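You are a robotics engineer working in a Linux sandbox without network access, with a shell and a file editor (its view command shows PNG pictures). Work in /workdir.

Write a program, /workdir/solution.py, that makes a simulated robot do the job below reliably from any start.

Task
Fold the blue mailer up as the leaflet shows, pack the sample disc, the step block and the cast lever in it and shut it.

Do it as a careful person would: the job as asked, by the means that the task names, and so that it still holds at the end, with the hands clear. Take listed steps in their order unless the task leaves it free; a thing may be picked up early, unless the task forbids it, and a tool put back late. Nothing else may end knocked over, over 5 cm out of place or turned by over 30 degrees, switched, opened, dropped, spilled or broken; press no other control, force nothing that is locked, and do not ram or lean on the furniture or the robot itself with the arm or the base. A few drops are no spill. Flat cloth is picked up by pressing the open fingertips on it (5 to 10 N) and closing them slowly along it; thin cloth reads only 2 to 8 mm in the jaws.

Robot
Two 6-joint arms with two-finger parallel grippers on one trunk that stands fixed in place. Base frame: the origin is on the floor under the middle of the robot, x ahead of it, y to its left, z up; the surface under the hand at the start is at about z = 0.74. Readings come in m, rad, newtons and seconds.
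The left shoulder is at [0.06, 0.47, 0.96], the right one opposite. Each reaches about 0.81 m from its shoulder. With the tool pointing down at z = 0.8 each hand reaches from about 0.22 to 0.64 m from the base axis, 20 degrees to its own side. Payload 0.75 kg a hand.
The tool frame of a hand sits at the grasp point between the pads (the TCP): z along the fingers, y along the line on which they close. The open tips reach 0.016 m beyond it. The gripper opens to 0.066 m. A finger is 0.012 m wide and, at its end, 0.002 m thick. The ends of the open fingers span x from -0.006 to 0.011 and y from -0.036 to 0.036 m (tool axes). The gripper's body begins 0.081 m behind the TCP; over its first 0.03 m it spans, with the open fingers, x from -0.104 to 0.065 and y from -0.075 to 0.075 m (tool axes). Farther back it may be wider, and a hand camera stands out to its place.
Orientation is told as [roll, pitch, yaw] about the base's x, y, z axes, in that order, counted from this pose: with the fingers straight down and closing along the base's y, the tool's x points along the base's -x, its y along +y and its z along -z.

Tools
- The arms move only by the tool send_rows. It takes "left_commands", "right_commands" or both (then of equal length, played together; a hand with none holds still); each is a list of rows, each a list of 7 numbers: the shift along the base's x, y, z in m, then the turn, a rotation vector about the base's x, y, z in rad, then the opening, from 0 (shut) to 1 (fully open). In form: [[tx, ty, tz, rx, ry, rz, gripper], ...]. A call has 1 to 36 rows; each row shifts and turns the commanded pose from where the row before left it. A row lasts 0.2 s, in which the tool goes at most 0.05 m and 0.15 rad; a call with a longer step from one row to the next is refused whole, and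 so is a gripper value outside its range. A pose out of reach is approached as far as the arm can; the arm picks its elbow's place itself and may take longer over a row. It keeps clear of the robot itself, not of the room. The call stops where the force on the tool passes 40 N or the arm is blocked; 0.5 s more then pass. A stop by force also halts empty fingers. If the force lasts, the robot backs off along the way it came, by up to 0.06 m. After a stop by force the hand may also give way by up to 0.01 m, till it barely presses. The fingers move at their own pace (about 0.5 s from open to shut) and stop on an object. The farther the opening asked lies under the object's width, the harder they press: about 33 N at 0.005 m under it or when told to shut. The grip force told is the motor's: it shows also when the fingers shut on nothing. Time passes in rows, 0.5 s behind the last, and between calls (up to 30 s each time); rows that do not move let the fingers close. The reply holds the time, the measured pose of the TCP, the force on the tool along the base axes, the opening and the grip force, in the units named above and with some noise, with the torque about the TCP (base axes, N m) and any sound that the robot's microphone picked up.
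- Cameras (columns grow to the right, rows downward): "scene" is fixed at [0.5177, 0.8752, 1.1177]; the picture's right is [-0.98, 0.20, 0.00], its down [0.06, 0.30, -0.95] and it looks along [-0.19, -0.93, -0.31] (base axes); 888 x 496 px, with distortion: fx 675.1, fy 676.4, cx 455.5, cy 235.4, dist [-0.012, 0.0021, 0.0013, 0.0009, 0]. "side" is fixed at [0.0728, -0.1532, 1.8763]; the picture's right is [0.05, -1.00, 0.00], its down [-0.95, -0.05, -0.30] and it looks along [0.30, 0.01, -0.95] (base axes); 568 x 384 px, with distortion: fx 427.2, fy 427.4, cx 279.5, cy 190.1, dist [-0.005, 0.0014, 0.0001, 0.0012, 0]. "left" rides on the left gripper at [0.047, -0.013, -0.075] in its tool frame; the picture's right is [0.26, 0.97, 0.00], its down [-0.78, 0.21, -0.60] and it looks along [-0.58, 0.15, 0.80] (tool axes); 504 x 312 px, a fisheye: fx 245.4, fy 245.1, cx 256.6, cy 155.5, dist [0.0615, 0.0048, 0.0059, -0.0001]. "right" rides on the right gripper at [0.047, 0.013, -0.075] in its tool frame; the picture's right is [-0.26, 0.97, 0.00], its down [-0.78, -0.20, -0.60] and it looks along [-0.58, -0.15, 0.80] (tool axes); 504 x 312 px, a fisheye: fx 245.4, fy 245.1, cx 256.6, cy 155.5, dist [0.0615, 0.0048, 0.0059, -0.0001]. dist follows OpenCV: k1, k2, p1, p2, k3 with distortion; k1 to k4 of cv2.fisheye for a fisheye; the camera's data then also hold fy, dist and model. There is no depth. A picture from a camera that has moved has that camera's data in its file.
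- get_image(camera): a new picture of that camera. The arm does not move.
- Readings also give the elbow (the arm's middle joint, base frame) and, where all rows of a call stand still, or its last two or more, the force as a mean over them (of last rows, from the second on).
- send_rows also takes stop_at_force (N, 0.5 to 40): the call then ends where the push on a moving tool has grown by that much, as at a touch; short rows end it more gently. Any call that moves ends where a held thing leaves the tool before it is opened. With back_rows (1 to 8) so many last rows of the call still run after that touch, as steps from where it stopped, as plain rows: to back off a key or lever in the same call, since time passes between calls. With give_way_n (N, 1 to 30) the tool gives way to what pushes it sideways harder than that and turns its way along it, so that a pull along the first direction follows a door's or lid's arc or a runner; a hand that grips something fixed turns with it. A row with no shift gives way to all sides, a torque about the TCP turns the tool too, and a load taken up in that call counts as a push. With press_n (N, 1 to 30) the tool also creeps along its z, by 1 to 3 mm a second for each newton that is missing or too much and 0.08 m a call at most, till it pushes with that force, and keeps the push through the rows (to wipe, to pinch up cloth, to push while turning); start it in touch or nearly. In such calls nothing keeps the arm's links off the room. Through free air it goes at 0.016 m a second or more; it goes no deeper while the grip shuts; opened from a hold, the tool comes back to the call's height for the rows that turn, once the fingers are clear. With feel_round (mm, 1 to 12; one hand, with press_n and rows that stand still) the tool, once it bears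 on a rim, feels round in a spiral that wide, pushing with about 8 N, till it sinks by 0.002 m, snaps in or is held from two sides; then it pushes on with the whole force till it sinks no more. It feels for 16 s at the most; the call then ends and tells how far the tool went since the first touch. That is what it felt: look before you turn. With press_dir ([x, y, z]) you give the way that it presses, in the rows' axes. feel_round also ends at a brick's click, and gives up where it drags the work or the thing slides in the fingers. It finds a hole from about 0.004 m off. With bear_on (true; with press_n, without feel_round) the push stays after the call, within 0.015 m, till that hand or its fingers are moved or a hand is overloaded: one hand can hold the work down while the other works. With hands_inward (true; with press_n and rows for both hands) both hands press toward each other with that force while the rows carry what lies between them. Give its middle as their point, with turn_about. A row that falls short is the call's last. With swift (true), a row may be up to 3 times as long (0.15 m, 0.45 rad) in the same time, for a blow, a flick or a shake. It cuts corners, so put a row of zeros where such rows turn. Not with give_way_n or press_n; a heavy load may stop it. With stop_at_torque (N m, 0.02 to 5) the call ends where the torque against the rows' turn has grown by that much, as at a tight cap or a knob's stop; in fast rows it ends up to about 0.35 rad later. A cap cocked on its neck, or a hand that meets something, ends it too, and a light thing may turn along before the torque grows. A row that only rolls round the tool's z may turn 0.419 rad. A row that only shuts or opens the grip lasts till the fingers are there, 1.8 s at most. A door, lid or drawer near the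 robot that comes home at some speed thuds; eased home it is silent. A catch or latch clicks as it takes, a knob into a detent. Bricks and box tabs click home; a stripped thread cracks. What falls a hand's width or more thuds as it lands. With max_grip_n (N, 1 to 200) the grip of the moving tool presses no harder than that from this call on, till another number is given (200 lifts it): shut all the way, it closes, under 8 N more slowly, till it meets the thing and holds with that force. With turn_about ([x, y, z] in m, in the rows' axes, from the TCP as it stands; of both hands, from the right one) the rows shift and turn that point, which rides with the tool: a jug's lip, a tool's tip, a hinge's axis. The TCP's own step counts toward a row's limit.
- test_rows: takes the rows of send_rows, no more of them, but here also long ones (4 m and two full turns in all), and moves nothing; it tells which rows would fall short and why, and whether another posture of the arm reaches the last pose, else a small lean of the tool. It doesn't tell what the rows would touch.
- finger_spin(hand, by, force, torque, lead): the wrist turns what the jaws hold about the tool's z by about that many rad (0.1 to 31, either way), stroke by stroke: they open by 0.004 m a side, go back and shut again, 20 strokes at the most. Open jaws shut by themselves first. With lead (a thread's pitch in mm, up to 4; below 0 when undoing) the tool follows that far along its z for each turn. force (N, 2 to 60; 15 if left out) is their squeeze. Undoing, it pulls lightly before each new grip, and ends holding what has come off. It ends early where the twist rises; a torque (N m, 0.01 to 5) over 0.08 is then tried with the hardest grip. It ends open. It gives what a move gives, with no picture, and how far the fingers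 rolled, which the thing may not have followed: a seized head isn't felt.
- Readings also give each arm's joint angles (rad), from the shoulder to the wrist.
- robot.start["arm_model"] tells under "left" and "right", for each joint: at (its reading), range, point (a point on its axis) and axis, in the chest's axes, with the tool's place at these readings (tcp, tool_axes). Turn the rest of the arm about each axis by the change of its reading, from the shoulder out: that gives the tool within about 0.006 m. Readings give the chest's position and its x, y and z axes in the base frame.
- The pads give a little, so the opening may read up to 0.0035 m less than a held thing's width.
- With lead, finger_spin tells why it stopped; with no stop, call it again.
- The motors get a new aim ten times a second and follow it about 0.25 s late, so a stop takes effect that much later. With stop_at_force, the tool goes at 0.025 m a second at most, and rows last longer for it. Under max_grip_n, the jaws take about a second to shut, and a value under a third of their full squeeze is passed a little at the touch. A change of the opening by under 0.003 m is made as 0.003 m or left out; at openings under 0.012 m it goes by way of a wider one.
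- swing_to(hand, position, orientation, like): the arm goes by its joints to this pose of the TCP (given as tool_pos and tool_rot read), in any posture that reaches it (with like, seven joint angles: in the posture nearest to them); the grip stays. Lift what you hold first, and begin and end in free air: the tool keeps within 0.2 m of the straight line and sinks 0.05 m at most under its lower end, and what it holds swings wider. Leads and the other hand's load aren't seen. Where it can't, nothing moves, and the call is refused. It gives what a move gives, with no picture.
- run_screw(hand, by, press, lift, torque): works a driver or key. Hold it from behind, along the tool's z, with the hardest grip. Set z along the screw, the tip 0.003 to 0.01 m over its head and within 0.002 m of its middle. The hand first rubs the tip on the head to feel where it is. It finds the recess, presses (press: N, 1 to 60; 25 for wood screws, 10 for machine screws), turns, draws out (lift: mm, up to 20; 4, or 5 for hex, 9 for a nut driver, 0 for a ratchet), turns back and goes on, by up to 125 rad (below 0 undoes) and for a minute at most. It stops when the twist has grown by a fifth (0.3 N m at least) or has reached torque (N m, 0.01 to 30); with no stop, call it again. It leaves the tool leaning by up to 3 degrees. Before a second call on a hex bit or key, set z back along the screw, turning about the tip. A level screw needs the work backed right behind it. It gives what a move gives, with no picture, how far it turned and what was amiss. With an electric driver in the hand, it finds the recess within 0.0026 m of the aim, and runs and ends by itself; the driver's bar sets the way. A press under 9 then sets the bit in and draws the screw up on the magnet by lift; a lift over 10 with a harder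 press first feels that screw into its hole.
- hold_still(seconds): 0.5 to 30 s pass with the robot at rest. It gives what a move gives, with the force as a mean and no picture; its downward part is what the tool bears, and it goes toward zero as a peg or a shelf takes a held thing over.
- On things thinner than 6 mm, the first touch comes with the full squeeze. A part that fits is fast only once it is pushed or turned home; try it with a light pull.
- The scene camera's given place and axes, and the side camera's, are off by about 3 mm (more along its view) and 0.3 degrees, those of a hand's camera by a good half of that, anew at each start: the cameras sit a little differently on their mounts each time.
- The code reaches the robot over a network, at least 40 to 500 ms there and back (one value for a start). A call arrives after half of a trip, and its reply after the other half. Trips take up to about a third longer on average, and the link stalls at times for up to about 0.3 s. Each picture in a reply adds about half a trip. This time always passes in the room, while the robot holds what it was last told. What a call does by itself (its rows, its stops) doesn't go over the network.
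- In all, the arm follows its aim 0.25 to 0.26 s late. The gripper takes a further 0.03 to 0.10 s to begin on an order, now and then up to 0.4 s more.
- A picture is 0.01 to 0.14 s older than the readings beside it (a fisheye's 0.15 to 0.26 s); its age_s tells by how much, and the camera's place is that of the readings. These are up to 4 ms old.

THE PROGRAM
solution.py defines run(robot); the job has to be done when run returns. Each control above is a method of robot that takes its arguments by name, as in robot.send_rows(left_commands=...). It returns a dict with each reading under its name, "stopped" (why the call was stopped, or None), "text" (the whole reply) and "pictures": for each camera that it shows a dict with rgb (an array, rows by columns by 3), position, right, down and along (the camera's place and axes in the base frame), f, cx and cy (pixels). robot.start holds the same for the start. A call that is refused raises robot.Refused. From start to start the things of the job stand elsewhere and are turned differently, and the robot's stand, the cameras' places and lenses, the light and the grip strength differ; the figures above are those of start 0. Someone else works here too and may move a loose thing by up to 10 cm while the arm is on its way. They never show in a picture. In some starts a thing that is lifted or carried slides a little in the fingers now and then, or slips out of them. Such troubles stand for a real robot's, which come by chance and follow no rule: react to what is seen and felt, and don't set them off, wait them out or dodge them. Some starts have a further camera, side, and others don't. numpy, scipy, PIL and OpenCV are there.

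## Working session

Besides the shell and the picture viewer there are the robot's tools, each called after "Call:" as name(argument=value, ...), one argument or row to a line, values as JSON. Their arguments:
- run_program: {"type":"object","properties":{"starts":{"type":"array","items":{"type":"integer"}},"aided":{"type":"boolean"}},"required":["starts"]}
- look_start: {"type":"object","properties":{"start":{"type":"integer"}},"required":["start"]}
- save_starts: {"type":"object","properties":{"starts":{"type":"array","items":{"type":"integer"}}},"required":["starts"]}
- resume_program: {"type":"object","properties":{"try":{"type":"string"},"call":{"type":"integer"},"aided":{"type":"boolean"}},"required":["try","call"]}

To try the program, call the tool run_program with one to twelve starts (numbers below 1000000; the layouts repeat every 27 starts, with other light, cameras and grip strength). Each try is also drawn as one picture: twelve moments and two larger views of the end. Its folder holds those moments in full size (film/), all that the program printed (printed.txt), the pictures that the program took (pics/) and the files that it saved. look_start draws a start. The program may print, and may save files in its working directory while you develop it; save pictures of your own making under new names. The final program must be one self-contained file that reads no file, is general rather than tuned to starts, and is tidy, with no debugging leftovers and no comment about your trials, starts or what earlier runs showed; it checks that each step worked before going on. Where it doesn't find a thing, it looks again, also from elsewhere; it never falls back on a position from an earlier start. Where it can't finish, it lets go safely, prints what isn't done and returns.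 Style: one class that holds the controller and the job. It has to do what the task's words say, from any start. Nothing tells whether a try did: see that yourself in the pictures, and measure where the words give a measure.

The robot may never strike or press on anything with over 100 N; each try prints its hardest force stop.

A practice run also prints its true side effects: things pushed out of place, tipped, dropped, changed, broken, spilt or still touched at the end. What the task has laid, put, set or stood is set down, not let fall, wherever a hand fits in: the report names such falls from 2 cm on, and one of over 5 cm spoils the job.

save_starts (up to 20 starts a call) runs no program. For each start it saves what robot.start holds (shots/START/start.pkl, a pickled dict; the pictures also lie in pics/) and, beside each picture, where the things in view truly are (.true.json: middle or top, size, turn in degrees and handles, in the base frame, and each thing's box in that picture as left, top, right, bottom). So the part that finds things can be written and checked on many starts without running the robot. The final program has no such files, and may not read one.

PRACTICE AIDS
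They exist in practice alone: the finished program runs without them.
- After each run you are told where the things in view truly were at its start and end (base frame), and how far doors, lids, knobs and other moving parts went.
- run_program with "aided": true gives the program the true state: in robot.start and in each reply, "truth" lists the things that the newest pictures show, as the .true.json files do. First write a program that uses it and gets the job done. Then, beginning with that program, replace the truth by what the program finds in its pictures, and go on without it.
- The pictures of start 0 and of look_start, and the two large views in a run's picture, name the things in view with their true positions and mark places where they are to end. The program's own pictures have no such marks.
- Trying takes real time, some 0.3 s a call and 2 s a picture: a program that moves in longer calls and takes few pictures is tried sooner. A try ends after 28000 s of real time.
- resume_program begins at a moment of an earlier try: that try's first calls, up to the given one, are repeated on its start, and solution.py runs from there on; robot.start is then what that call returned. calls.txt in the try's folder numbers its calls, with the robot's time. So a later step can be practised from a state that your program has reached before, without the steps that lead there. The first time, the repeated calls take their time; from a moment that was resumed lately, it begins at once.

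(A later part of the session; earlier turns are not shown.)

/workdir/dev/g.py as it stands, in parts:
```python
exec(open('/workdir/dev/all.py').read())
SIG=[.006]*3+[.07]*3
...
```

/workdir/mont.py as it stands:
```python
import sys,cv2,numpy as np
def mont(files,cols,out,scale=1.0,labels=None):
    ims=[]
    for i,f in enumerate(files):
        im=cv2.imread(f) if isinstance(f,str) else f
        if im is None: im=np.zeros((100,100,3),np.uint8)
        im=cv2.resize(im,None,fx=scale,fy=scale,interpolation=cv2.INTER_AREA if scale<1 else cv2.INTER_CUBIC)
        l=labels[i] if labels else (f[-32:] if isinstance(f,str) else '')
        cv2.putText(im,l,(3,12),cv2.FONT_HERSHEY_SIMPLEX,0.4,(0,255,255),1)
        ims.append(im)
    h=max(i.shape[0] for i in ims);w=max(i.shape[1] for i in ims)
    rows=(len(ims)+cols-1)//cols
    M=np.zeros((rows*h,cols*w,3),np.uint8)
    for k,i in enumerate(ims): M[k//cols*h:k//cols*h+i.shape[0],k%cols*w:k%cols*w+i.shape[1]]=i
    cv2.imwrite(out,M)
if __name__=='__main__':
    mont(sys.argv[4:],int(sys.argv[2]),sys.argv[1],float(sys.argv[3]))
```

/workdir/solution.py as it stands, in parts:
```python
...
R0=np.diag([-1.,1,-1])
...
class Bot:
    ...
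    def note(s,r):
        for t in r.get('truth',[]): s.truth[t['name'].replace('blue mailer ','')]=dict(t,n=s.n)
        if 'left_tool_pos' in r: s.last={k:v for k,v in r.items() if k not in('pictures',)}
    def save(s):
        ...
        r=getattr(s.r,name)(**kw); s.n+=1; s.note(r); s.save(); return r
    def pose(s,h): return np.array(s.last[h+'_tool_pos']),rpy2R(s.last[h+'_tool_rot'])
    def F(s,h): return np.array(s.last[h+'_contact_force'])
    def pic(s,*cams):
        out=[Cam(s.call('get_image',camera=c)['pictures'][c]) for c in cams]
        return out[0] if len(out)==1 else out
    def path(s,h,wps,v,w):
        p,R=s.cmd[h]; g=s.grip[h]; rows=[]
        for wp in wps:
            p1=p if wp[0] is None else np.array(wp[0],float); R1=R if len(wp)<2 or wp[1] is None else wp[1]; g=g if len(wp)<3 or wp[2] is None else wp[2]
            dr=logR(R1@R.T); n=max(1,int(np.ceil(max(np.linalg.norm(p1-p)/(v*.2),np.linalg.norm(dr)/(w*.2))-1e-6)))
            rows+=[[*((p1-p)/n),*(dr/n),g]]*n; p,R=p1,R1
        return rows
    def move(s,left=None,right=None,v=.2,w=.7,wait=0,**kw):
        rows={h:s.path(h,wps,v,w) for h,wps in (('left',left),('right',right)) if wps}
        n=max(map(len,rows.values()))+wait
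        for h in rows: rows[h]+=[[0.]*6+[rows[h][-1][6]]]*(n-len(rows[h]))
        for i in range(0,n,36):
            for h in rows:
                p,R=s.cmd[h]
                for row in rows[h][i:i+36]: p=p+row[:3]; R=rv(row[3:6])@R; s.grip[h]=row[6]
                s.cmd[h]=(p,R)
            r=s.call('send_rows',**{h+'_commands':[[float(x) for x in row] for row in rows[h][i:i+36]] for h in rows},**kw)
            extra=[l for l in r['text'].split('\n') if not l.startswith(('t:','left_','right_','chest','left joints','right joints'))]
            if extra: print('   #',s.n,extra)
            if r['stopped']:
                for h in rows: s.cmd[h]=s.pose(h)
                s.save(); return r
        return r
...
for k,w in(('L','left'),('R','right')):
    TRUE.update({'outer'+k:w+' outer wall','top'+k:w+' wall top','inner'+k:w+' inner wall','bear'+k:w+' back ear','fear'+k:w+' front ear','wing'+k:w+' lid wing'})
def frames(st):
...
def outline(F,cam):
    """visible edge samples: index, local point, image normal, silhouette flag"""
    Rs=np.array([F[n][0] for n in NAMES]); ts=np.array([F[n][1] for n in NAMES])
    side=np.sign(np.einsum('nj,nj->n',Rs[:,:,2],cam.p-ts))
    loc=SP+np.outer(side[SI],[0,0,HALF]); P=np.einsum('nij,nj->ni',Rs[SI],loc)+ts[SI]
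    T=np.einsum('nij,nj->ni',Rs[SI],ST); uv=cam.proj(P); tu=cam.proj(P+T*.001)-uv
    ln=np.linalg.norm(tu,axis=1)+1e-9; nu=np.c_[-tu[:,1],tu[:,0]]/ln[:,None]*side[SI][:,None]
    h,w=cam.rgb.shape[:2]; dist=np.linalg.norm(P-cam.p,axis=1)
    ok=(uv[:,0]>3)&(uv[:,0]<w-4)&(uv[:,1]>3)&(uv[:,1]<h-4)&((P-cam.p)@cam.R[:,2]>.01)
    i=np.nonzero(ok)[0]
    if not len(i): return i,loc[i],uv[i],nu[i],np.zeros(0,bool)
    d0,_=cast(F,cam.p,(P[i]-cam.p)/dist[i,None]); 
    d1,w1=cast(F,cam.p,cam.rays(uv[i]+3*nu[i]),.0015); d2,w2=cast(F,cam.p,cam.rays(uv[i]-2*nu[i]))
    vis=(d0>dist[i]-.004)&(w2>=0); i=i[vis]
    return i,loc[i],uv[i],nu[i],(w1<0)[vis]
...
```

```bash
mkdir -p /workdir/src && cd /workdir/src && cat > 10_geom.py <<'EOF'
"""Fold the blue mailer, pack three parts in it and shut it.

Lengths are in mm and angles in degrees; only the calls to the robot use m and rad.
Box frame: origin under the middle of the base panel, x toward the lid, y to the left, z up.
A hand pose is [x, y, z, lean_x, lean_y, spin, opening]: the point between the fingertips, the
lean of the fingers from straight down, and the heading of the gripper's bulky side.
"""
from types import SimpleNamespace

import cv2
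import numpy as np
from scipy.spatial.transform import Rotation

HANDS = ("left", "right")
SIDE = {"left": 1, "right": -1}
OTHER = {"left": "right", "right": "left"}
TABLE = 740.0
JAWS = 66.0
TIP = np.array([4.0, 0.0, 16.0])
TOOL_DOWN = np.diag([-1.0, 1.0, -1.0])
UP = np.array([0.0, 0.0, 1.0])


def sin(a):
    return np.sin(np.radians(a))


def cos(a):
    return np.cos(np.radians(a))


def heading(v):
    return float(np.degrees(np.arctan2(v[1], v[0])))


def wrap(a, middle=0.0, period=360.0):
    return (a - middle + period / 2) % period - period / 2 + middle


def unit(v):
    return np.asarray(v, float) / np.linalg.norm(v)


def turn(v):
    """Rotation matrix of a rotation vector in degrees."""
    return cv2.Rodrigues(np.radians(np.asarray(v, float)))[0]


def turn_of(R):
    return Rotation.from_matrix(R).as_rotvec(degrees=True)


# ---------------------------------------------------------------------------------- arms

def attitude(pose):
    return turn([pose[4], -pose[3], 0]) @ turn(UP * pose[5]) @ TOOL_DOWN


def pose_of(hand, tip, R, opening):
    z = R[:, 2]
    lean = z[:2] * np.degrees(np.arccos(np.clip(-z[2], -1, 1))) / (np.hypot(*z[:2]) + 1e-9)
    spin = heading(turn([-lean[1], lean[0], 0]) @ -R[:, 0])
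    return np.array([*tip, *lean, wrap(spin, -40 * SIDE[hand]), opening])


def joint_axes(hand, tip, R):
    """Axis and a point on it for the six joints, from the shoulder out."""
    shoulder = np.array([60.0, 470.0 * SIDE[hand], 960.0])
    wrist = tip - R @ (TIP + [0, 0, 200])
    span = wrist - shoulder
    reach = np.linalg.norm(span)
    out = unit([span[0], span[1], 0])
    rise = np.arcsin(span[2] / reach) + np.arccos(min(1.0, (reach ** 2 + 306 ** 2 - 300 ** 2) / (612 * reach)))
    elbow = shoulder + 306 * (out * np.cos(rise) + UP * np.sin(rise))
    across, forearm = np.cross(UP, out), unit(wrist - elbow)
    return [(UP, shoulder), (across, shoulder), (across, elbow), (forearm, wrist),
            (unit(np.cross(forearm, R[:, 2])), wrist), (R[:, 2], wrist)]


def true_frame(hand, tip, R, offsets):
    """Where a hand that reads (tip, R) is, given the errors of its joint readings."""
    for (axis, point), offset in reversed(list(zip(joint_axes(hand, tip, R), offsets))):
        Q = turn(axis * offset)
        tip, R = point + Q @ (tip - point), Q @ R
    return tip, R


def read_frame(hand, tip, R, offsets):
    """The inverse of true_frame."""
    p, Q = tip, R
    for _ in range(4):
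        p1, Q1 = true_frame(hand, p, Q, offsets)
        p, Q = p + tip - p1, R @ Q1.T @ Q
    return p, Q


# ------------------------------------------------------------------------------- cameras

def make_camera(data):
    u, _, v = np.linalg.svd(np.stack([data["right"], data["down"], data["along"]], 1))
    rgb = np.asarray(data["rgb"])
    smooth = cv2.GaussianBlur(rgb.astype(np.float32), (0, 0), 0.7)
    light = smooth.mean(-1)
    blue = (smooth[..., 2] - smooth[..., 0]) / (3 * light + 20)
    blue /= np.percentile(blue[blue > 0.13], 60) if (blue > 0.13).sum() > 50 else 0.25
    dark = (light < 0.4 * np.percentile(light, 90)) & (np.abs(blue) < 0.4)
    return SimpleNamespace(p=np.array(data["position"]) * 1000, R=u @ v, rgb=rgb, light=light, blue=blue,
                           dark=dark.astype(np.float32), fisheye=data.get("model") == "fisheye",
                           f=np.array([data["f"], data.get("fy", data["f"])]),
                           c=np.array([data["cx"], data["cy"]]), k=np.array(data.get("dist", [0.0] * 5), float))


def shifted(cam, twist):
    """The camera moved by twist: a shift, and a turn about its pivot."""
    Q = turn(twist[3:])
    return SimpleNamespace(**{**vars(cam), "R": Q @ cam.R, "p": cam.pivot + Q @ (cam.p - cam.pivot) + twist[:3]})


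def project(cam, points):
    q, k = (points - cam.p) @ cam.R, cam.k
    if cam.fisheye:
        r = np.hypot(q[..., :1], q[..., 1:2]) + 1e-9
        t = np.arctan2(r, q[..., 2:])
        return cam.c + cam.f * q[..., :2] * t * np.polyval([*k[3::-1], 1], t * t) / r
    a, b = np.moveaxis(q[..., :2] / np.maximum(q[..., 2:], 1.0), -1, 0)
    r2 = np.minimum(a * a + b * b, 2.0)
    g = np.polyval([k[4], k[1], k[0], 1], r2)
    return cam.c + cam.f * np.stack([a * g + 2 * k[2] * a * b + k[3] * (r2 + 2 * a * a),
                                     b * g + k[2] * (r2 + 2 * b * b) + 2 * k[3] * a * b], -1)


def rays(cam, pixels):
    m = (np.asarray(pixels, float) - cam.c) / cam.f
    if cam.fisheye:
        d = np.linalg.norm(m, axis=1, keepdims=True) + 1e-9
        t = d
        for _ in range(10):
            t = d / np.polyval([*cam.k[3::-1], 1], t * t)
        return np.c_[np.sin(t) * m / d, np.cos(t)] @ cam.R.T
    q = np.c_[cv2.undistortPoints(m[:, None], np.eye(3), cam.k)[:, 0], np.ones(len(m))]
    return q / np.linalg.norm(q, axis=1, keepdims=True) @ cam.R.T


def sample(image, pixels, outside=None):
    q = pixels.astype(np.float32)
    border = dict(borderMode=cv2.BORDER_REPLICATE) if outside is None else dict(borderValue=outside)
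    return cv2.remap(image, q[..., 0], q[..., 1], cv2.INTER_LINEAR, **border)


EOF
cat > 20_model.py <<'EOF'
# -------------------------------------------------------------------------------- mailer

HALF = 1.4


def mailer_panels():
    """For each panel of the flat blank: its parent, a point and the axis of its crease, its outline."""
    table = {
        "base": (None, (0, 0), (0, 0), [(-61.5, -98.3), (61.5, -98.3), (61.5, 98.3), (-61.5, 98.3)]),
        "front": ("base", (-61.5, 0), (0, 1), [(-61.5, -95), (-61.5, 95), (-130.7, 95), (-130.7, -95)]),
        "back": ("base", (61.5, 0), (0, -1), [(61.5, -95), (130.7, -95), (130.7, 95), (61.5, 95)]),
        "lid": ("back", (130.7, 0), (0, -1), [(130.7, -87.2), (250.4, -87.2), (250.4, 87.2), (130.7, 87.2)]),
        "tuck": ("lid", (250.4, 0), (0, -1), [(250.4, -82.5), (291, -82.5), (302, -79.5), (310, -71.5), (313, -60.5),
                                              (313, 60.5), (310, 71.5), (302, 79.5), (291, 82.5), (250.4, 82.5)])}
    ear = [(65, 95), (128.5, 95), (126, 128.5), (112.5, 152.5), (68, 152.5), (65, 149)]
    for hand, s in SIDE.items():
        for name, parent, y, outline in (
                ("outer", "base", 98.3, [(-63, 98.3), (63, 98.3), (63, 167.2), (-63, 167.2)]),
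                ("top", hand + " outer", 167.2, [(-58.5, 167.2), (58.5, 167.2), (58.5, 174.1), (-58.5, 174.1)]),
                ("inner", hand + " top", 174.1, [(-58.5, 174.1), (58.5, 174.1), (55.7, 242), (-55.7, 242)]),
                ("back ear", "back", 95, ear),
                ("front ear", "front", 95, [(-a, b) for a, b in ear]),
                ("wing", "lid", 87.2, [(134.5, 87.2), (243.5, 87.2), (222.5, 147), (184.5, 147), (165, 132),
                                       (152, 119), (143, 108), (137, 97)])):
            table[f"{hand} {name}"] = (parent, (0, s * y), (s, 0), [(a, s * b) for a, b in outline])
    panels = {}
    for name, (parent, point, axis, outline) in table.items():
        corners = np.array(outline, float)
        if cv2.contourArea(corners.astype(np.float32), True) < 0:
            corners = corners[::-1]
        panels[name] = SimpleNamespace(parent=parent, point=np.array([*point, 0.0]), axis=np.array([*axis, 0.0]),
                                       corners=corners, chain=[name] + (panels[parent].chain if parent else []))
    return panels


def edge_samples(step=5.0):
    """Points along all panel edges: panel index, place and direction on the flat blank."""
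    rows = []
    for i, panel in enumerate(PANELS.values()):
        for a, b in zip(panel.corners, np.roll(panel.corners, -1, 0)):
            n = max(1, int(np.linalg.norm(b - a) / step))
            rows += [(i, *(a + (b - a) * (j + 0.5) / n), 0, *unit(b - a), 0) for j in range(n)]
    rows = np.array(rows)
    return rows[:, 0].astype(int), rows[:, 1:4], rows[:, 4:]


PANELS = mailer_panels()
NAMES = list(PANELS)
EDGE_PANEL, EDGE_POINT, EDGE_WAY = edge_samples()


def panel_frames(box):
    """Rotations and shifts that take points of the flat blank to the room, one for each panel."""
    Rs, ts = [turn(UP * box["yaw"])], [np.array([box["x"], box["y"], TABLE + HALF])]
    for name in NAMES[1:]:
        panel = PANELS[name]
        R, t = Rs[NAMES.index(panel.parent)], ts[NAMES.index(panel.parent)]
        Q = turn(panel.axis * box[name])
        Rs.append(R @ Q)
        ts.append(t + R @ (panel.point - Q @ panel.point))
    return np.array(Rs), np.array(ts)


def first_hit(frames, origin, directions, grow=0.0):
    """Distance to the first panel on each ray, and that panel's index or -1."""
    depth, who = np.full(len(directions), np.inf), np.full(len(directions), -1)
    for i, (R, t, panel) in enumerate(zip(*frames, PANELS.values())):
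        a, d = R.T @ (origin - t), directions @ R
        s = (np.sign(a[2]) * HALF - a[2]) / np.where(np.abs(d[:, 2]) < 1e-9, 1e-9, d[:, 2])
        edges = np.roll(panel.corners, -1, 0) - panel.corners
        normals = edges[:, ::-1] * [1, -1] / np.linalg.norm(edges, axis=1, keepdims=True)
        beyond = (a[:2] + s[:, None] * d[:, :2]) @ normals.T - (panel.corners * normals).sum(1)
        hit = (s > 0) & (s < depth) & (beyond.max(1) < grow)
        depth[hit], who[hit] = s[hit], i
    return depth, who


def visible_edges(frames, cam):
    """The edge points that the camera sees, with their pixels and outward normals in the picture."""
    Rs, ts = frames
    facing = np.sign(np.einsum("nj,nj->n", Rs[:, :, 2], cam.p - ts))[EDGE_PANEL, None]
    points = np.einsum("nij,nj->ni", Rs[EDGE_PANEL], EDGE_POINT + facing * HALF * UP) + ts[EDGE_PANEL]
    pixels = project(cam, points)
    way = project(cam, points + np.einsum("nij,nj->ni", Rs[EDGE_PANEL], EDGE_WAY)) - pixels
    normals = way[:, ::-1] * [-1, 1] * facing / (np.linalg.norm(way, axis=1, keepdims=True) + 1e-9)
    keep = (pixels > 3).all(1) & (pixels < np.array(cam.light.shape[::-1]) - 4).all(1) & ((points - cam.p) @ cam.R[:, 2] > 10)
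    edges = SimpleNamespace(panel=EDGE_PANEL[keep], points=points[keep], pixels=pixels[keep], normals=normals[keep])
    if not keep.any():
        return None
    distance = np.linalg.norm(edges.points - cam.p, axis=1)
    seen = first_hit(frames, cam.p, (edges.points - cam.p) / distance[:, None])[0] > distance - 4
    seen &= first_hit(frames, cam.p, rays(cam, edges.pixels - 2 * edges.normals))[1] >= 0
    seen &= first_hit(frames, cam.p, rays(cam, edges.pixels + 3 * edges.normals), 1.5)[1] < 0
    return SimpleNamespace(**{k: v[seen] for k, v in vars(edges).items()}) if seen.any() else None


def edge_offsets(cam, edges, reach):
    """How far along its normal each edge point is from the nearest rim of blue card; nan where there is none."""
    steps = np.arange(-reach - 5, reach + 5.1)
    lines = edges.pixels[:, None] + steps[None, :, None] * edges.normals[:, None]
    blue, dark = sample(cam.blue, lines), sample(cam.dark, lines)
    k = np.arange(4, len(steps) - 6)
    rim = ((blue[:, k] >= 0.5) & (blue[:, k + 1] < 0.5) & (blue[:, k - 2] > 0.6) & (blue[:, k + 3] < 0.35)
           & (dark[:, k + 4] + dark[:, k + 6] < 1.2))
    offsets = np.where(rim, steps[k] + (blue[:, k] - 0.5) / np.maximum(blue[:, k] - blue[:, k + 1], 1e-6), 1e9)
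    nearest = offsets[np.arange(len(offsets)), np.abs(offsets).argmin(1)]
    middle = len(steps) // 2
    return np.where(nearest < 1e8, nearest, np.nan), (dark[:, middle - 2] < 0.5) & (dark[:, middle + 4] < 0.5)


def fit_mailer(box, free, cams, shared=(), reaches=(20, 12, 8, 5, 3, 3)):
    """Fit the mailer's outline to pictures.

    free gives the spread of each quantity of box that may change, shared the spread of unknowns that move
    the cameras through each camera's matrix `lever`. Each camera may also move by its own `slack`.
    """
    keys, n = list(free), len(free) + len(shared)
    spread = np.concatenate([list(free.values()), shared] + [cam.slack for cam in cams])
    x = np.zeros(len(spread))
    for reach in reaches:
        now = {**box, **{k: box[k] + d for k, d in zip(keys, x * spread)}}
        frames = Rs, ts = panel_frames(now)
        rows, misses, expected = [np.zeros((0, len(x)))], [np.zeros(0)], 0
        for j, cam in enumerate(cams):
            lever = np.zeros((6, len(x)))
            lever[:, n + 6 * j:n + 6 * j + 6] = np.eye(6)
            if len(shared):
                lever[:, len(keys):n] = cam.lever
            cam = shifted(cam, lever @ (x * spread))
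            edges = visible_edges(frames, cam)
            if edges is None:
                continue
            miss, clear = edge_offsets(cam, edges, reach)
            expected += clear.sum()
            slope = np.stack([((project(cam, edges.points + e) - edges.pixels) * edges.normals).sum(1)
                              for e in np.eye(3) * 0.1], 1) * 10
            J = -np.c_[slope, np.radians(np.cross(edges.points - cam.pivot, slope))] @ lever
            for i, key in enumerate(keys):
                if key in ("x", "y"):
                    J[:, i] = slope[:, "xy".index(key)]
                elif key == "yaw":
                    J[:, i] = np.radians(np.cross(edges.points - ts[0], slope)[:, 2])
                else:
                    m, panel = NAMES.index(key), PANELS[key]
                    carried = np.array([key in p.chain for p in PANELS.values()])[edges.panel]
                    arm = edges.points - Rs[m] @ panel.point - ts[m]
                    J[:, i] = np.radians(np.cross(arm, slope) @ Rs[m] @ panel.axis) * carried
            rows.append(J[np.isfinite(miss)] * spread)
            misses.append(miss[np.isfinite(miss)])
        J, miss, step, scale = np.concatenate(rows), np.concatenate(misses), np.zeros(len(x)), max(reach / 4, 0.8)
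        for _ in range(6):
            weight = 1 / (1 + ((miss - J @ step) / scale) ** 2) / (3 * scale) ** 2
            H = J.T @ (J * weight[:, None]) + np.eye(len(x))
            step = np.linalg.solve(H, J.T @ (weight * miss) - x)
        x += step
    good = int((np.abs(miss - J @ step) < 1.5).sum())
    return SimpleNamespace(box={**box, **{k: float(box[k] + d) for k, d in zip(keys, x * spread)}},
                           shared=(x * spread)[len(keys):n], good=good, share=good / max(expected, 1),
                           doubt=dict(zip(keys, np.sqrt(np.diag(np.linalg.inv(H))) * spread)))


def table_map(cam, z, step):
    """A grid over the table at height z, and its pixels."""
    x, y = np.meshgrid(np.arange(40, 950, step), np.arange(-650, 650, step), indexing="ij")
    points = np.stack([x, y, np.full_like(x, z)], -1).astype(float)
    pixels = project(cam, points)
    pixels[(points - cam.p) @ cam.R[:, 2] < 10] = -9
    return points, pixels


def search_blank(cams, step=5):
    """Place and heading of the flat blank, by sliding its shape over a top view of all that is blue."""
    votes = 0
    for cam in cams:
        points, pixels = table_map(cam, TABLE + 2 * HALF, step)
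        votes = votes + sample(np.where(cam.blue > 0.5, 1, cam.dark - 1).astype(np.float32), pixels, 0)
    size = 330 // step
    votes = cv2.copyMakeBorder(votes, *[size] * 4, cv2.BORDER_CONSTANT, value=0)
    best = (-np.inf,)
    for yaw in range(-180, 180, 3):
        shape = np.zeros((2 * size + 1,) * 2, np.float32)
        for panel in PANELS.values():
            corners = (panel.corners @ turn(UP * yaw)[:2, :2].T)[:, ::-1] / step + size
            cv2.fillConvexPoly(shape, np.round(corners * 16).astype(np.int32), 1.0, shift=4)
        _, score, _, (j, i) = cv2.minMaxLoc(cv2.matchTemplate(votes, shape, cv2.TM_CCORR))
        best = max(best, (score, *points[i, j, :2], yaw))
    return {**dict.fromkeys(NAMES[1:], 0.0), **dict(zip(("x", "y", "yaw"), map(float, best[1:])))}


EOF
cat > 30_ctrl.py <<'EOF'
class Job:
    """The controller and the job."""

    def __init__(self, robot):
        self.robot = robot
        self.reading = {k: v for k, v in robot.start.items() if k != "pictures"}
        self.fixed_cameras = [name for name in ("scene", "side") if name in robot.start["pictures"]]
        self.offsets = {hand: np.zeros(6) for hand in HANDS}
        self.mounts = {name: np.zeros(6) for name in (*HANDS, *self.fixed_cameras)}
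        self.sent, self.goal, self.trim = {}, {}, {}
        for hand in HANDS:
            self.restart(hand, self.reading[hand + "_width"] * 1000)
        self.box = None
        self.parts = {}

    # ---------------------------------------------------------------------------- readings

    def call(self, name, **arguments):
        reply = getattr(self.robot, name)(**arguments)
        self.reading.update({k: v for k, v in reply.items() if k != "pictures"})
        return reply

    def read(self, hand):
        R = Rotation.from_euler("xyz", self.reading[hand + "_tool_rot"]).as_matrix() @ TOOL_DOWN
        return np.array(self.reading[hand + "_tool_pos"]) * 1000 + R @ TIP, R

    def width(self, hand):
        return self.reading[hand + "_width"] * 1000

    def force(self, hand):
        return np.array(self.reading[hand + "_contact_force"])

    def pose(self, hand):
        return pose_of(hand, *true_frame(hand, *self.read(hand), self.offsets[hand]), self.width(hand))

    def restart(self, hand, opening):
        """Take the measured pose for the commanded one."""
        self.sent[hand] = self.read(hand)
        self.goal[hand] = np.r_[self.pose(hand)[:6], opening]
        self.trim[hand] = np.zeros(7)

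    def room(self, hand, x, y, z, toward=0.0, tilt=0.0, spin=0.0, opening=0.0):
        """A hand pose given in the box frame; the fingers lean by tilt and point to the heading toward."""
        yaw = self.box["yaw"]
        place = turn(UP * yaw) @ [x, y, z] + [self.box["x"], self.box["y"], TABLE]
        return np.array([*place, tilt * cos(toward + yaw), tilt * sin(toward + yaw),
                         wrap(spin + yaw, -40 * SIDE[hand]), opening])

    def local(self, point):
        return turn(UP * -self.box["yaw"]) @ (np.asarray(point)[:3] - [self.box["x"], self.box["y"], TABLE])

    # ------------------------------------------------------------------------------ motion

    def move(self, paths, speed=200.0, rest=0, **options):
        """Take each hand in paths through its poses; tell whether the robot got through without a stop."""
        tracks = {}
        for hand, poses in paths.items():
            tracks[hand], last = [], self.goal[hand]
            for pose in poses:
                swing = np.linalg.norm(pose[3:5] - last[3:5]) + abs(pose[5] - last[5])
                n = int(np.ceil(max(np.linalg.norm(pose[:3] - last[:3]) / (speed * 0.2), swing / 7.0, 0.5)))
                tracks[hand] += [last + (pose - last) * (i + 1) / n for i in range(n)]
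                last = pose
        length = max(map(len, tracks.values())) + rest
        for first in range(0, length, 36):
            commands = {}
            for hand, track in tracks.items():
                track += track[-1:] * (length - len(track))
                commands[hand + "_commands"] = [self.row(hand, pose) for pose in track[first:first + 36]]
            if self.call("send_rows", **commands, **options)["stopped"]:
                for hand in tracks:
                    self.restart(hand, self.goal[hand][6])
                return False
        return True

    def row(self, hand, pose):
        aimed = pose + self.trim[hand]
        (p0, R0), (p1, R1) = self.sent[hand], read_frame(hand, aimed[:3], attitude(aimed), self.offsets[hand])
        shift, swing = p1 - R1 @ TIP - p0 + R0 @ TIP, turn_of(R1 @ R0.T)
        shift *= min(1.0, 49.5 / (np.linalg.norm(shift) + 1e-9))
        swing *= min(1.0, 8.5 / (np.linalg.norm(swing) + 1e-9))
        R1 = turn(swing) @ R0
        self.sent[hand], self.goal[hand] = (p0 - R0 @ TIP + shift + R1 @ TIP, R1), np.array(pose, float)
        return [*map(float, shift / 1000), *map(float, np.radians(swing)), float(np.clip(pose[6] / JAWS, 0, 1))]

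    def go(self, hand, *poses, **options):
        return self.move({hand: poses}, **options)

    def by(self, hand, shift, opening=None):
        """The hand's commanded pose, shifted."""
        pose = self.goal[hand] + [*shift, 0, 0, 0, 0]
        pose[6] = pose[6] if opening is None else opening
        return pose

    def settle(self, *hands, within=1.5, tries=4):
        """Trim the commands until the soft joints have brought the free hands where they were told."""
        for _ in range(tries):
            errors = {hand: np.r_[(self.goal[hand] - self.pose(hand))[:6], 0] for hand in hands}
            off = [hand for hand in hands if np.linalg.norm(errors[hand][:3]) > within]
            if not off:
                return
            for hand in off:
                self.trim[hand] += np.clip(0.8 * errors[hand], -10, 10)
            self.move({hand: [self.goal[hand]] for hand in off})

    def press(self, hand, force, way=(0, 0, -1), limit=25.0):
        """Push along way until the hand bears on something with about this force."""
        way, travelled = np.asarray(way, float), 0.0
        while travelled < limit:
            missing = force + self.force(hand) @ way
            if missing < 1.5:
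                return True
            step = float(np.clip(missing / 2.5, 1.5, 4.0))
            self.go(hand, self.by(hand, way * step))
            travelled += step
        return False

    # ------------------------------------------------------------------------------ vision

    def picture(self, name):
        """A new picture, with the camera's place as read."""
        cam = make_camera(self.call("get_image", camera=name)["pictures"][name])
        cam.name = name
        if name in HANDS:
            cam.hand = self.read(name)
        return cam

    def placed(self, cam):
        """The camera where the calibration puts it, and how it answers to changes of the calibration."""
        cam = SimpleNamespace(**vars(cam), lever=np.zeros((6, 12 + 6 * len(self.mounts))))
        column, mount = 12 + 6 * list(self.mounts).index(cam.name), self.mounts[cam.name]
        axes = np.eye(3)
        if cam.name in HANDS:
            (p0, R0), (p1, axes) = cam.hand, true_frame(cam.name, *cam.hand, self.offsets[cam.name])
            cam.p, cam.R = p1 + axes @ R0.T @ (cam.p - p0), axes @ R0.T @ cam.R
            for i, (axis, point) in enumerate(joint_axes(cam.name, p1, axes)):
                cam.lever[:, 6 * HANDS.index(cam.name) + i] = [*np.radians(np.cross(axis, cam.p - point)), *axis]
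        cam.lever[:, column:column + 6] = np.kron(np.eye(2), axes)
        cam.pivot = cam.p
        cam.slack = np.repeat([1.0, 0.25] if cam.name in HANDS else [0.3, 0.03], 3)
        return shifted(cam, cam.lever[:, column:column + 6] @ mount)

    def calibrate(self, pictures, reaches):
        """Fit the blank's place, the joints' errors and the cameras' mounts to pictures of the flat blank."""
        spread = np.concatenate([[1.0, 1.0, 1.2, 2.5, 2.0, 2.0] * 2] +
                                [np.repeat([2.0, 0.25] if name in HANDS else [4.0, 0.35], 3) for name in self.mounts])
        fit = fit_mailer(self.box, {"x": 20, "y": 20, "yaw": 3}, [self.placed(cam) for cam in pictures], spread, reaches)
        return fit

    def adopt(self, fit):
        self.box = fit.box
        for i, name in enumerate(self.mounts):
            self.mounts[name] = self.mounts[name] + fit.shared[12 + 6 * i:18 + 6 * i]
        for i, hand in enumerate(HANDS):
            self.offsets[hand] = self.offsets[hand] + fit.shared[6 * i:6 * i + 6]
            self.goal[hand] = pose_of(hand, *true_frame(hand, *self.sent[hand], self.offsets[hand]), self.goal[hand][6])
            self.trim[hand] = np.zeros(7)

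EOF
cat > dev.py <<'EOF'

# ======================================================================== development only
import pickle, os, time
np.set_printoptions(precision=1, suppress=True, linewidth=200)
TRUE = {'front': 'front wall', 'back': 'back wall', 'lid': 'lid', 'tuck': 'tuck flap'}
for _h in HANDS:
    TRUE.update({f'{_h} {a}': f'{_h} {b}' for a, b in (('outer', 'outer wall'), ('top', 'wall top'), ('inner', 'inner wall'), ('back ear', 'back ear'), ('front ear', 'front ear'), ('wing', 'lid wing'))})
def short(k): return k if ' ' not in k else ''.join(w[0] for w in k.split()).upper()
def truebox(T, old=None):
    m = T['blue mailer']; st = dict(old or dict.fromkeys(NAMES[1:], 0.)); st.update(x=m['centre'][0]*1000, y=m['centre'][1]*1000, yaw=wrap(m['yaw']+90.))
    for k, n in TRUE.items():
        if n in T: st[k] = T[n]['now']
    return st
def boxtext(b): return f"({b['x']:.0f},{b['y']:.0f},{b['yaw']:.1f}) " + ' '.join(f'{short(k)}={b[k]:.0f}' for k in NAMES[1:] if abs(b[k]) > 1.4)
class Dev(Job):
    def __init__(s, robot, resume=None):
        s.n = 0; s.truth = {}; s.log = {}; s.mem = {}
        if resume:
            st = pickle.load(open(f'/workdir/runs/{resume[0]}/state.pkl', 'rb'))
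            s.__dict__.update(pickle.loads(st[resume[1]])); s.robot = robot; s.log = {k: v for k, v in st.items() if k <= s.n}
        else:
            Job.__init__(s, robot); s.note(robot.start)
    def note(s, r):
        for t in r.get('truth', []): s.truth[t['name'].replace('blue mailer ', '')] = dict(t, n=s.n)
        s.reading.pop('truth', None)
    def save(s):
        s.log[s.n] = pickle.dumps({k: v for k, v in s.__dict__.items() if k not in ('robot', 'log')}); pickle.dump(s.log, open('state.pkl', 'wb'))
    def call(s, name, **kw):
        s.save(); r = Job.call(s, name, **kw); s.n += 1; s.note(r)
        if name != 'get_image':
            extra = [l for l in r['text'].split('\n') if not l.startswith(('t:', 'left_', 'right_', 'chest', 'left joints', 'right joints', 'stops so far', 'truth'))]
            if extra: print('   #', s.n, [e[:200] for e in extra])
        return r
    def picture(s, name):
        cam = Job.picture(s, name); cv2.imwrite(f'p{s.n:03d}_{name}.png', cam.rgb[..., ::-1])
        pickle.dump(({k: v for k, v in vars(cam).items() if k not in ('rgb', 'light', 'blue', 'dark')}, s.offsets, s.mounts, s.box, s.truth, s.reading), open(f'p{s.n:03d}_{name}.pkl', 'wb'))
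        return cam
    def snap(s, *names): return [s.picture(n) for n in names]
    def cheat(s): s.box = truebox(s.truth, s.box)
    def show(s, h, tag=''):
        p = s.pose(h); print(f'{s.n:3d} {tag} {h[0]} at', s.local(p) if s.box else p[:3], 'err', (p - s.goal[h])[:6], 'F', s.force(h), f'w {s.width(h):.1f}')
    def angles(s, tag=''):
        if 'blue mailer' in s.truth: print(f'{s.n:3d} {tag} TRUE', boxtext(truebox(s.truth)), 'tilt', s.truth['blue mailer']['tilt'])
EOF
cat > ../mk.sh <<'EOF'
#!/bin/bash
cat /workdir/src/[0-9]*.py /workdir/src/dev.py - > /workdir/solution.py
python3 -m py_compile /workdir/solution.py
EOF
cat > ../dev/all.py <<'EOF'
import glob,sys
exec(''.join(open(f).read() for f in sorted(glob.glob('/workdir/src/[0-9]*.py'))+['/workdir/src/dev.py','/workdir/dev/tools.py']))
EOF
cat > ../dev/tools.py <<'EOF'
sys.path.insert(0,'/workdir')
from mont import mont
import json
def loadp(f):
    """-> job-like object, raw camera"""
    d,off,mounts,box,truth,reading=pickle.load(open(f,'rb')); rgb=cv2.imread(f[:-4]+'.png')[...,::-1].copy()
    cam=make_camera(dict(rgb=rgb,right=[1,0,0],down=[0,1,0],along=[0,0,1],position=[0,0,0],f=1,cx=0,cy=0)); vars(cam).update(d)
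    j=Dev.__new__(Dev); j.offsets,j.mounts,j.box,j.truth,j.reading=off,mounts,box,truth,reading; j.n=0
    return j,cam
def overlay(box,cam,scale=2):
    e=visible_edges(panel_frames(box),cam); im=cv2.resize(cam.rgb[...,::-1],None,fx=scale,fy=scale,interpolation=cv2.INTER_CUBIC)
    if e is not None:
        for q in e.pixels: cv2.circle(im,tuple(int(round((v+.5)*scale-.5)) for v in q),1,(0,0,255),-1)
    return im
def joints(h,pose):
    R=attitude(pose); A=joint_axes(h,pose[:3],R); S,E,W=A[0][1],A[2][1],A[3][1]; n,f,m,z=A[1][0],A[3][0],A[4][0],A[5][0]
    return dict(reach=np.linalg.norm(W-S),upper=np.degrees(np.arccos((E-S)[2]/306)),r1=np.degrees(np.arctan2(np.cross(n,m)@f,n@m)),pitch=np.degrees(np.arccos(f@z)),r2=np.degrees(np.arctan2(np.cross(m,R[:,1])@z,m@R[:,1])))
def pieces(h,pose):
    def bx(x0,x1,y0,y1,z0,z1): return np.array([(x,y,z) for x in(x0,x1) for y in(y0,y1) for z in(z0,z1)],float)
    G={}; a=pose[6]/2
    for s in(1,-1):
        G['f%+d'%s]=np.array([(x,s*(a+y),z) for z,xs,ys in((16,(-1,10),(0,1.5)),(-30,(-20,22),(2,21)),(-50,(-26,27),(3,26)),(-76,(-20,20),(5,25))) for x in xs for y in ys],float)
    c=-13*SIDE[h]
    G.update(rail=bx(-30,20,-76,76,-101,-77),motor=bx(-40,14,-30,30,-135,-100),wrist=bx(-25,25,-35,35,-225,-135),d405=bx(-106,-40,-24,24,-132,-90),fish=bx(20,62,c-11,c+11,-100,-74))
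    R=attitude(pose); G={k:(v-TIP)@R.T+pose[:3] for k,v in G.items()}
    A=joint_axes(h,pose[:3],R)
    for k,(p,q) in dict(fore=(A[2][1],A[3][1]),upper=(A[0][1],A[2][1])).items():
        u=unit(q-p); v=unit(np.cross(u,A[1][0])); G[k]=np.array([e+28*i*v+28*j*A[1][0] for e in(p,q) for i in(1,-1) for j in(1,-1)])
    return G
def solids(box):
    Rs,ts=panel_frames(box)
    return {n:np.concatenate([np.c_[p.corners,np.full(len(p.corners),z)] for z in(HALF,-HALF)])@R.T+t for (n,p),R,t in zip(PANELS.items(),Rs,ts)}
PLAT=np.array([(x,y,z) for x in(-300,180) for y in(-650,650) for z in(770,830)],float)
TAB=np.array([(x,y,z) for x in(100,900) for y in(-650,650) for z in(700,740)],float)
from scipy.optimize import nnls
def gap(A,B):
    c=A.mean(0); M=(A[:,None]-B[None]).reshape(-1,3)
    if len(M)>400: 
        from scipy.spatial import ConvexHull
        M=M[ConvexHull(M).vertices]
    w,_=nnls(np.r_[M.T,np.full((1,len(M)),1e4)],[0,0,0,1e4],maxiter=2000); d=np.linalg.norm(w@M)
    if d>.05: return d
    from scipy.spatial import ConvexHull
    return ConvexHull(M).equations[:,3].max()
def check(box,poses,lim=12,skip=()):
    S=solids(box) if box else {}; S.update(plat=PLAT,table=TAB); G={h:pieces(h,p) for h,p in poses.items()}; out=[]
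    def near(A,B): return (np.maximum(A.min(0)-B.max(0),B.min(0)-A.max(0))<lim).all()
    for h in G:
        j=joints(h,poses[h]); out.append(f"[{h[0]} R{j['reach']:.0f} u{j['upper']:.0f} r{j['r1']:.0f} p{j['pitch']:.0f} r{j['r2']:.0f}]")
        others=dict(S)
        if h=='left' and 'right' in G: others.update({'R.'+k:v for k,v in G['right'].items()})
        for k,A in G[h].items():
            for n,B in others.items():
                if n in skip or (k=='upper' and n=='plat') or not near(A,B): continue
                g=gap(A,B)
                if g<lim: out.append(f'{k}/{short(n)}:{g:.0f}')
    return ' '.join(out)
def draw(box,poses,az=200,el=30,centre=None,scale=1.,size=(420,520)):
    from scipy.spatial import ConvexHull
    v=-np.array([cos(el)*cos(az),cos(el)*sin(az),sin(el)]); r=unit(np.cross(v,UP)); d=np.cross(v,r); c=np.array([box['x'],box['y'],820]) if centre is None else centre
    items=[(V,(200,130,60)) for V in solids(box).values()]+[(V,(90,90,90) if h=='left' else (70,110,70)) for h,p in poses.items() for V in pieces(h,p).values()]+[(PLAT,(50,50,50))]
    H,W=size; Z=np.full(size,1e9); im=np.full((H,W,3),(150,190,215),np.uint8); yy,xx=np.mgrid[:H,:W]
    for V,col in items:
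        Q=np.c_[(V-c)@r*scale+W/2,(V-c)@d*scale+H/2,(V-c)@v]; hull=ConvexHull(Q)
        for s,e in zip(hull.simplices,hull.equations):
            if e[2]>-1e-3: continue
            m=np.zeros(size,np.uint8); cv2.fillConvexPoly(m,np.round(Q[s,:2]*16).astype(np.int32),1,shift=4); z=np.clip(-(e[0]*xx+e[1]*yy+e[3])/e[2],Q[s,2].min(),Q[s,2].max())
            k=(m>0)&(z<Z); Z[k]=z[k]; im[k]=np.clip(np.array(col)*(.55+.6*abs(e[:3]@unit([.4,.6,.7]))),0,255)
    return im
def job(x,y,yaw,**ang):
    j=Dev.__new__(Dev); j.box=dict.fromkeys(NAMES[1:],0.); j.box.update(x=x,y=y,yaw=yaw); m={short(k):k for k in NAMES}; j.box.update({m[k]:v for k,v in ang.items()}); return j
EOF
cd /workdir && python3 - <<'EOF'
exec(open('dev/all.py').read())
for i in range(27):
    s=pickle.load(open(f'shots/{i}/start.pkl','rb')); T={t['name']:t for c in ('scene','side') for t in (lambda d:d if isinstance(d,list) else d.get('things',d))(json.load(open(f'shots/{i}/pics/000_{c}.true.json')))}
    tb=truebox(T); out=[]
    for names in(('scene',),('scene','side')):
        t=time.time(); cams=[make_camera(s['pictures'][c]) for c in names]; b=search_blank(cams)
        for c in cams: c.pivot=c.p; c.slack=np.repeat([4,.35],3)
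        f=fit_mailer(b,dict(x=20,y=20,yaw=4),cams); b=f.box
        out.append(f"{b['x']-tb['x']:5.0f}{b['y']-tb['y']:5.0f}{wrap(b['yaw']-tb['yaw']):6.1f} good {f.good} {f.share:.2f} {time.time()-t:.1f}s")
    print(i,' | '.join(out))
EOF
```

```text
0     5   -2   0.4 good 274 0.90 0.5s |     4    1   0.3 good 497 0.80 0.4s
1    -4   -8   0.2 good 279 0.99 0.3s |     1   -6   0.5 good 477 0.89 0.4s
2     2   -2   0.5 good 300 0.98 0.3s |     6   -2   0.7 good 519 0.88 0.5s
3     4   -5   0.2 good 304 0.96 0.5s |     4   -1   0.2 good 484 0.81 0.6s
4    -2   -7   0.4 good 264 0.99 0.5s |     0   -3   0.4 good 449 0.75 0.6s
5    -8  -10   0.0 good 259 0.99 0.5s |    -1   -5   0.1 good 433 0.82 0.5s
6    -1  -10   0.2 good 271 0.97 0.4s |     4   -8   0.4 good 519 0.86 0.3s
7    -3  -11  -0.5 good 291 0.97 0.3s |     1  -12  -0.3 good 556 0.97 0.4s
8    -4   -2  -0.5 good 217 0.94 0.3s |    -0   -2  -0.4 good 362 0.65 0.4s
9    -2  -15  -0.6 good 282 0.96 0.3s |     2  -10  -0.5 good 572 0.96 0.4s
10     5   -6   0.6 good 334 0.98 0.3s |     4   -6   0.4 good 639 1.00 0.4s
11     1   -8  -0.4 good 275 0.97 0.4s |     4   -7  -0.3 good 469 0.96 0.4s
12     1  -22   0.3 good 307 0.93 0.3s |    10  -15   0.8 good 512 0.78 0.5s
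13    -2   -8   0.6 good 309 0.95 0.5s |     1   -4   0.5 good 516 0.85 0.6s
14    -4   -4   0.3 good 269 1.00 0.5s |    -1   -3   0.2 good 453 0.83 0.6s
15     3    2   0.3 good 298 0.98 0.5s |     6    3   0.4 good 542 0.88 0.6s
16    -0   -6   0.7 good 248 0.99 0.5s |    -0   -4   0.6 good 470 0.81 0.6s
17    11   -8  -0.0 good 223 0.90 0.5s |     9   -5  -0.0 good 485 0.93 0.6s
18    -4  -13  -0.1 good 259 0.99 0.5s |    -2  -10   0.0 good 383 0.68 0.6s
19    -3   -7   0.2 good 263 0.94 0.5s |    -1   -3   0.1 good 425 0.73 0.6s
20     2  -13   0.2 good 339 0.98 0.5s |     4   -9   0.2 good 586 0.88 0.6s
21    -2   -4  -0.3 good 237 0.94 0.5s |     0   -4  -0.0 good 389 0.82 0.6s
22    -6   -7  -0.3 good 261 0.99 0.5s |    -2   -3  -0.1 good 395 0.67 0.5s
23     0  -12  -0.2 good 286 1.00 0.5s |     4   -9  -0.2 good 497 0.82 0.6s
24    -6   -1  -0.4 good 295 0.89 0.5s |    -1    1  -0.3 good 534 0.84 0.6s
25     1   -4   0.3 good 332 0.98 0.5s |     1   -4   0.3 good 568 0.89 0.6s
26     2  -18   0.4 good 275 0.96 0.4s |     2   -9   0.2 good 503 0.89 0.6s
```

```bash
cd /workdir/src && cat > 40_steps.py <<'EOF'
    # ------------------------------------------------------------------------------- steps

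    def home(self, hand):
        return np.array([330, 340 * SIDE[hand], 950, 0, 0, -30 * SIDE[hand], JAWS], float)

    def survey(self):
        """Find the blank, and calibrate the arms and cameras on it."""
        self.move({hand: [self.home(hand)] for hand in HANDS})
        pictures = [self.picture(name) for name in self.fixed_cameras]
        self.box = search_blank(pictures)
        self.adopt(self.calibrate(pictures, (12, 8, 5, 3)))
        middle = self.room("left", 60, 0, 0)
        x, y = np.clip(middle[0], 330, 400), middle[1]
        for hand, s in SIDE.items():
            for dx, dy, z, tilt, spin in ((0, 190, 70, 50, 0), (-30, 80, 100, 0, 0), (0, 170, 70, 30, -90),
                                          (0, 70, 110, 0, -90), (30, 170, 70, 45, -170), (50, 70, 110, 0, -160)):
                self.go(hand, np.array([x + dx, y + s * dy, TABLE + z, 0, -s * tilt, s * spin, JAWS]), rest=1)
                pictures.append(self.picture(hand))
            self.go(hand, self.home(hand))
        for reaches in ((30, 24, 16, 12, 8, 5), (8, 5, 3, 3)):
            fit = self.calibrate(pictures, reaches)
            self.adopt(fit)
        return fit

EOF
cd .. && ./mk.sh <<'EOF'
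def run(robot):
    j=Dev(robot); f=j.survey(); print(boxtext(j.box),f.good,f.share,f.doubt,j.offsets,j.mounts); j.angles()
    j.snap('side')
    def carry(h,name,to,spin_to=None):
        t=j.truth[name]; c=np.array(t['centre'])*1000; sp=wrap(t['yaw'],-30*SIDE[h],180) if name!='sample disc' else -30*SIDE[h]
        j.go(h,np.array([c[0],c[1],820,0,0,sp,66]),np.array([c[0],c[1],770,0,0,sp,66])); j.show(h); j.settle(h); j.show(h); j.snap(h)
        j.go(h,j.by(h,[0,0,-25]),speed=80); j.show(h)
        j.go(h,j.by(h,[0,0,0],0),rest=3); j.show(h)
        j.go(h,j.by(h,[0,0,50]),np.array([*to,795,0,0,sp,0]),np.array([*to,760,0,0,sp,0])); j.show(h); j.snap(h); j.settle(h); j.show(h)
        j.go(h,j.by(h,[0,0,-15]),speed=50); j.show(h)
        j.go(h,j.by(h,[0,0,0],66),rest=2); j.go(h,j.by(h,[0,0,70])); print(j.truth[name])
    carry('left','sample disc',(590,410)); j.snap('side'); carry('left','step block',(600,320)); j.go('left',j.home('left'))
    j.snap('side','scene'); j.cheat()
    h='left'
    j.go(h,j.room(h,30,0,80,spin=-90,opening=66),j.room(h,30,0,10,spin=-90,opening=66)); j.settle(h); j.show(h); j.snap(h)
    for i in range(6):
        j.go(h,j.by(h,[0,0,-2.5])); j.show(h); j.angles()
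        if j.force(h)[2]>8: break
    j.snap('side')
    a=j.goal[h].copy(); old=dict(j.box); j.box.update(x=370,y=50,yaw=90); b=j.room(h,30,0,0,spin=-90,opening=66); b[2]=a[2]
    for k in range(1,5):
        j.go(h,a+(b-a)*k/4,speed=60); j.show(h); j.angles()
    j.go(h,j.by(h,[0,0,80])); j.snap('side','scene','left'); j.angles()
EOF
```

```text
(no output)
```

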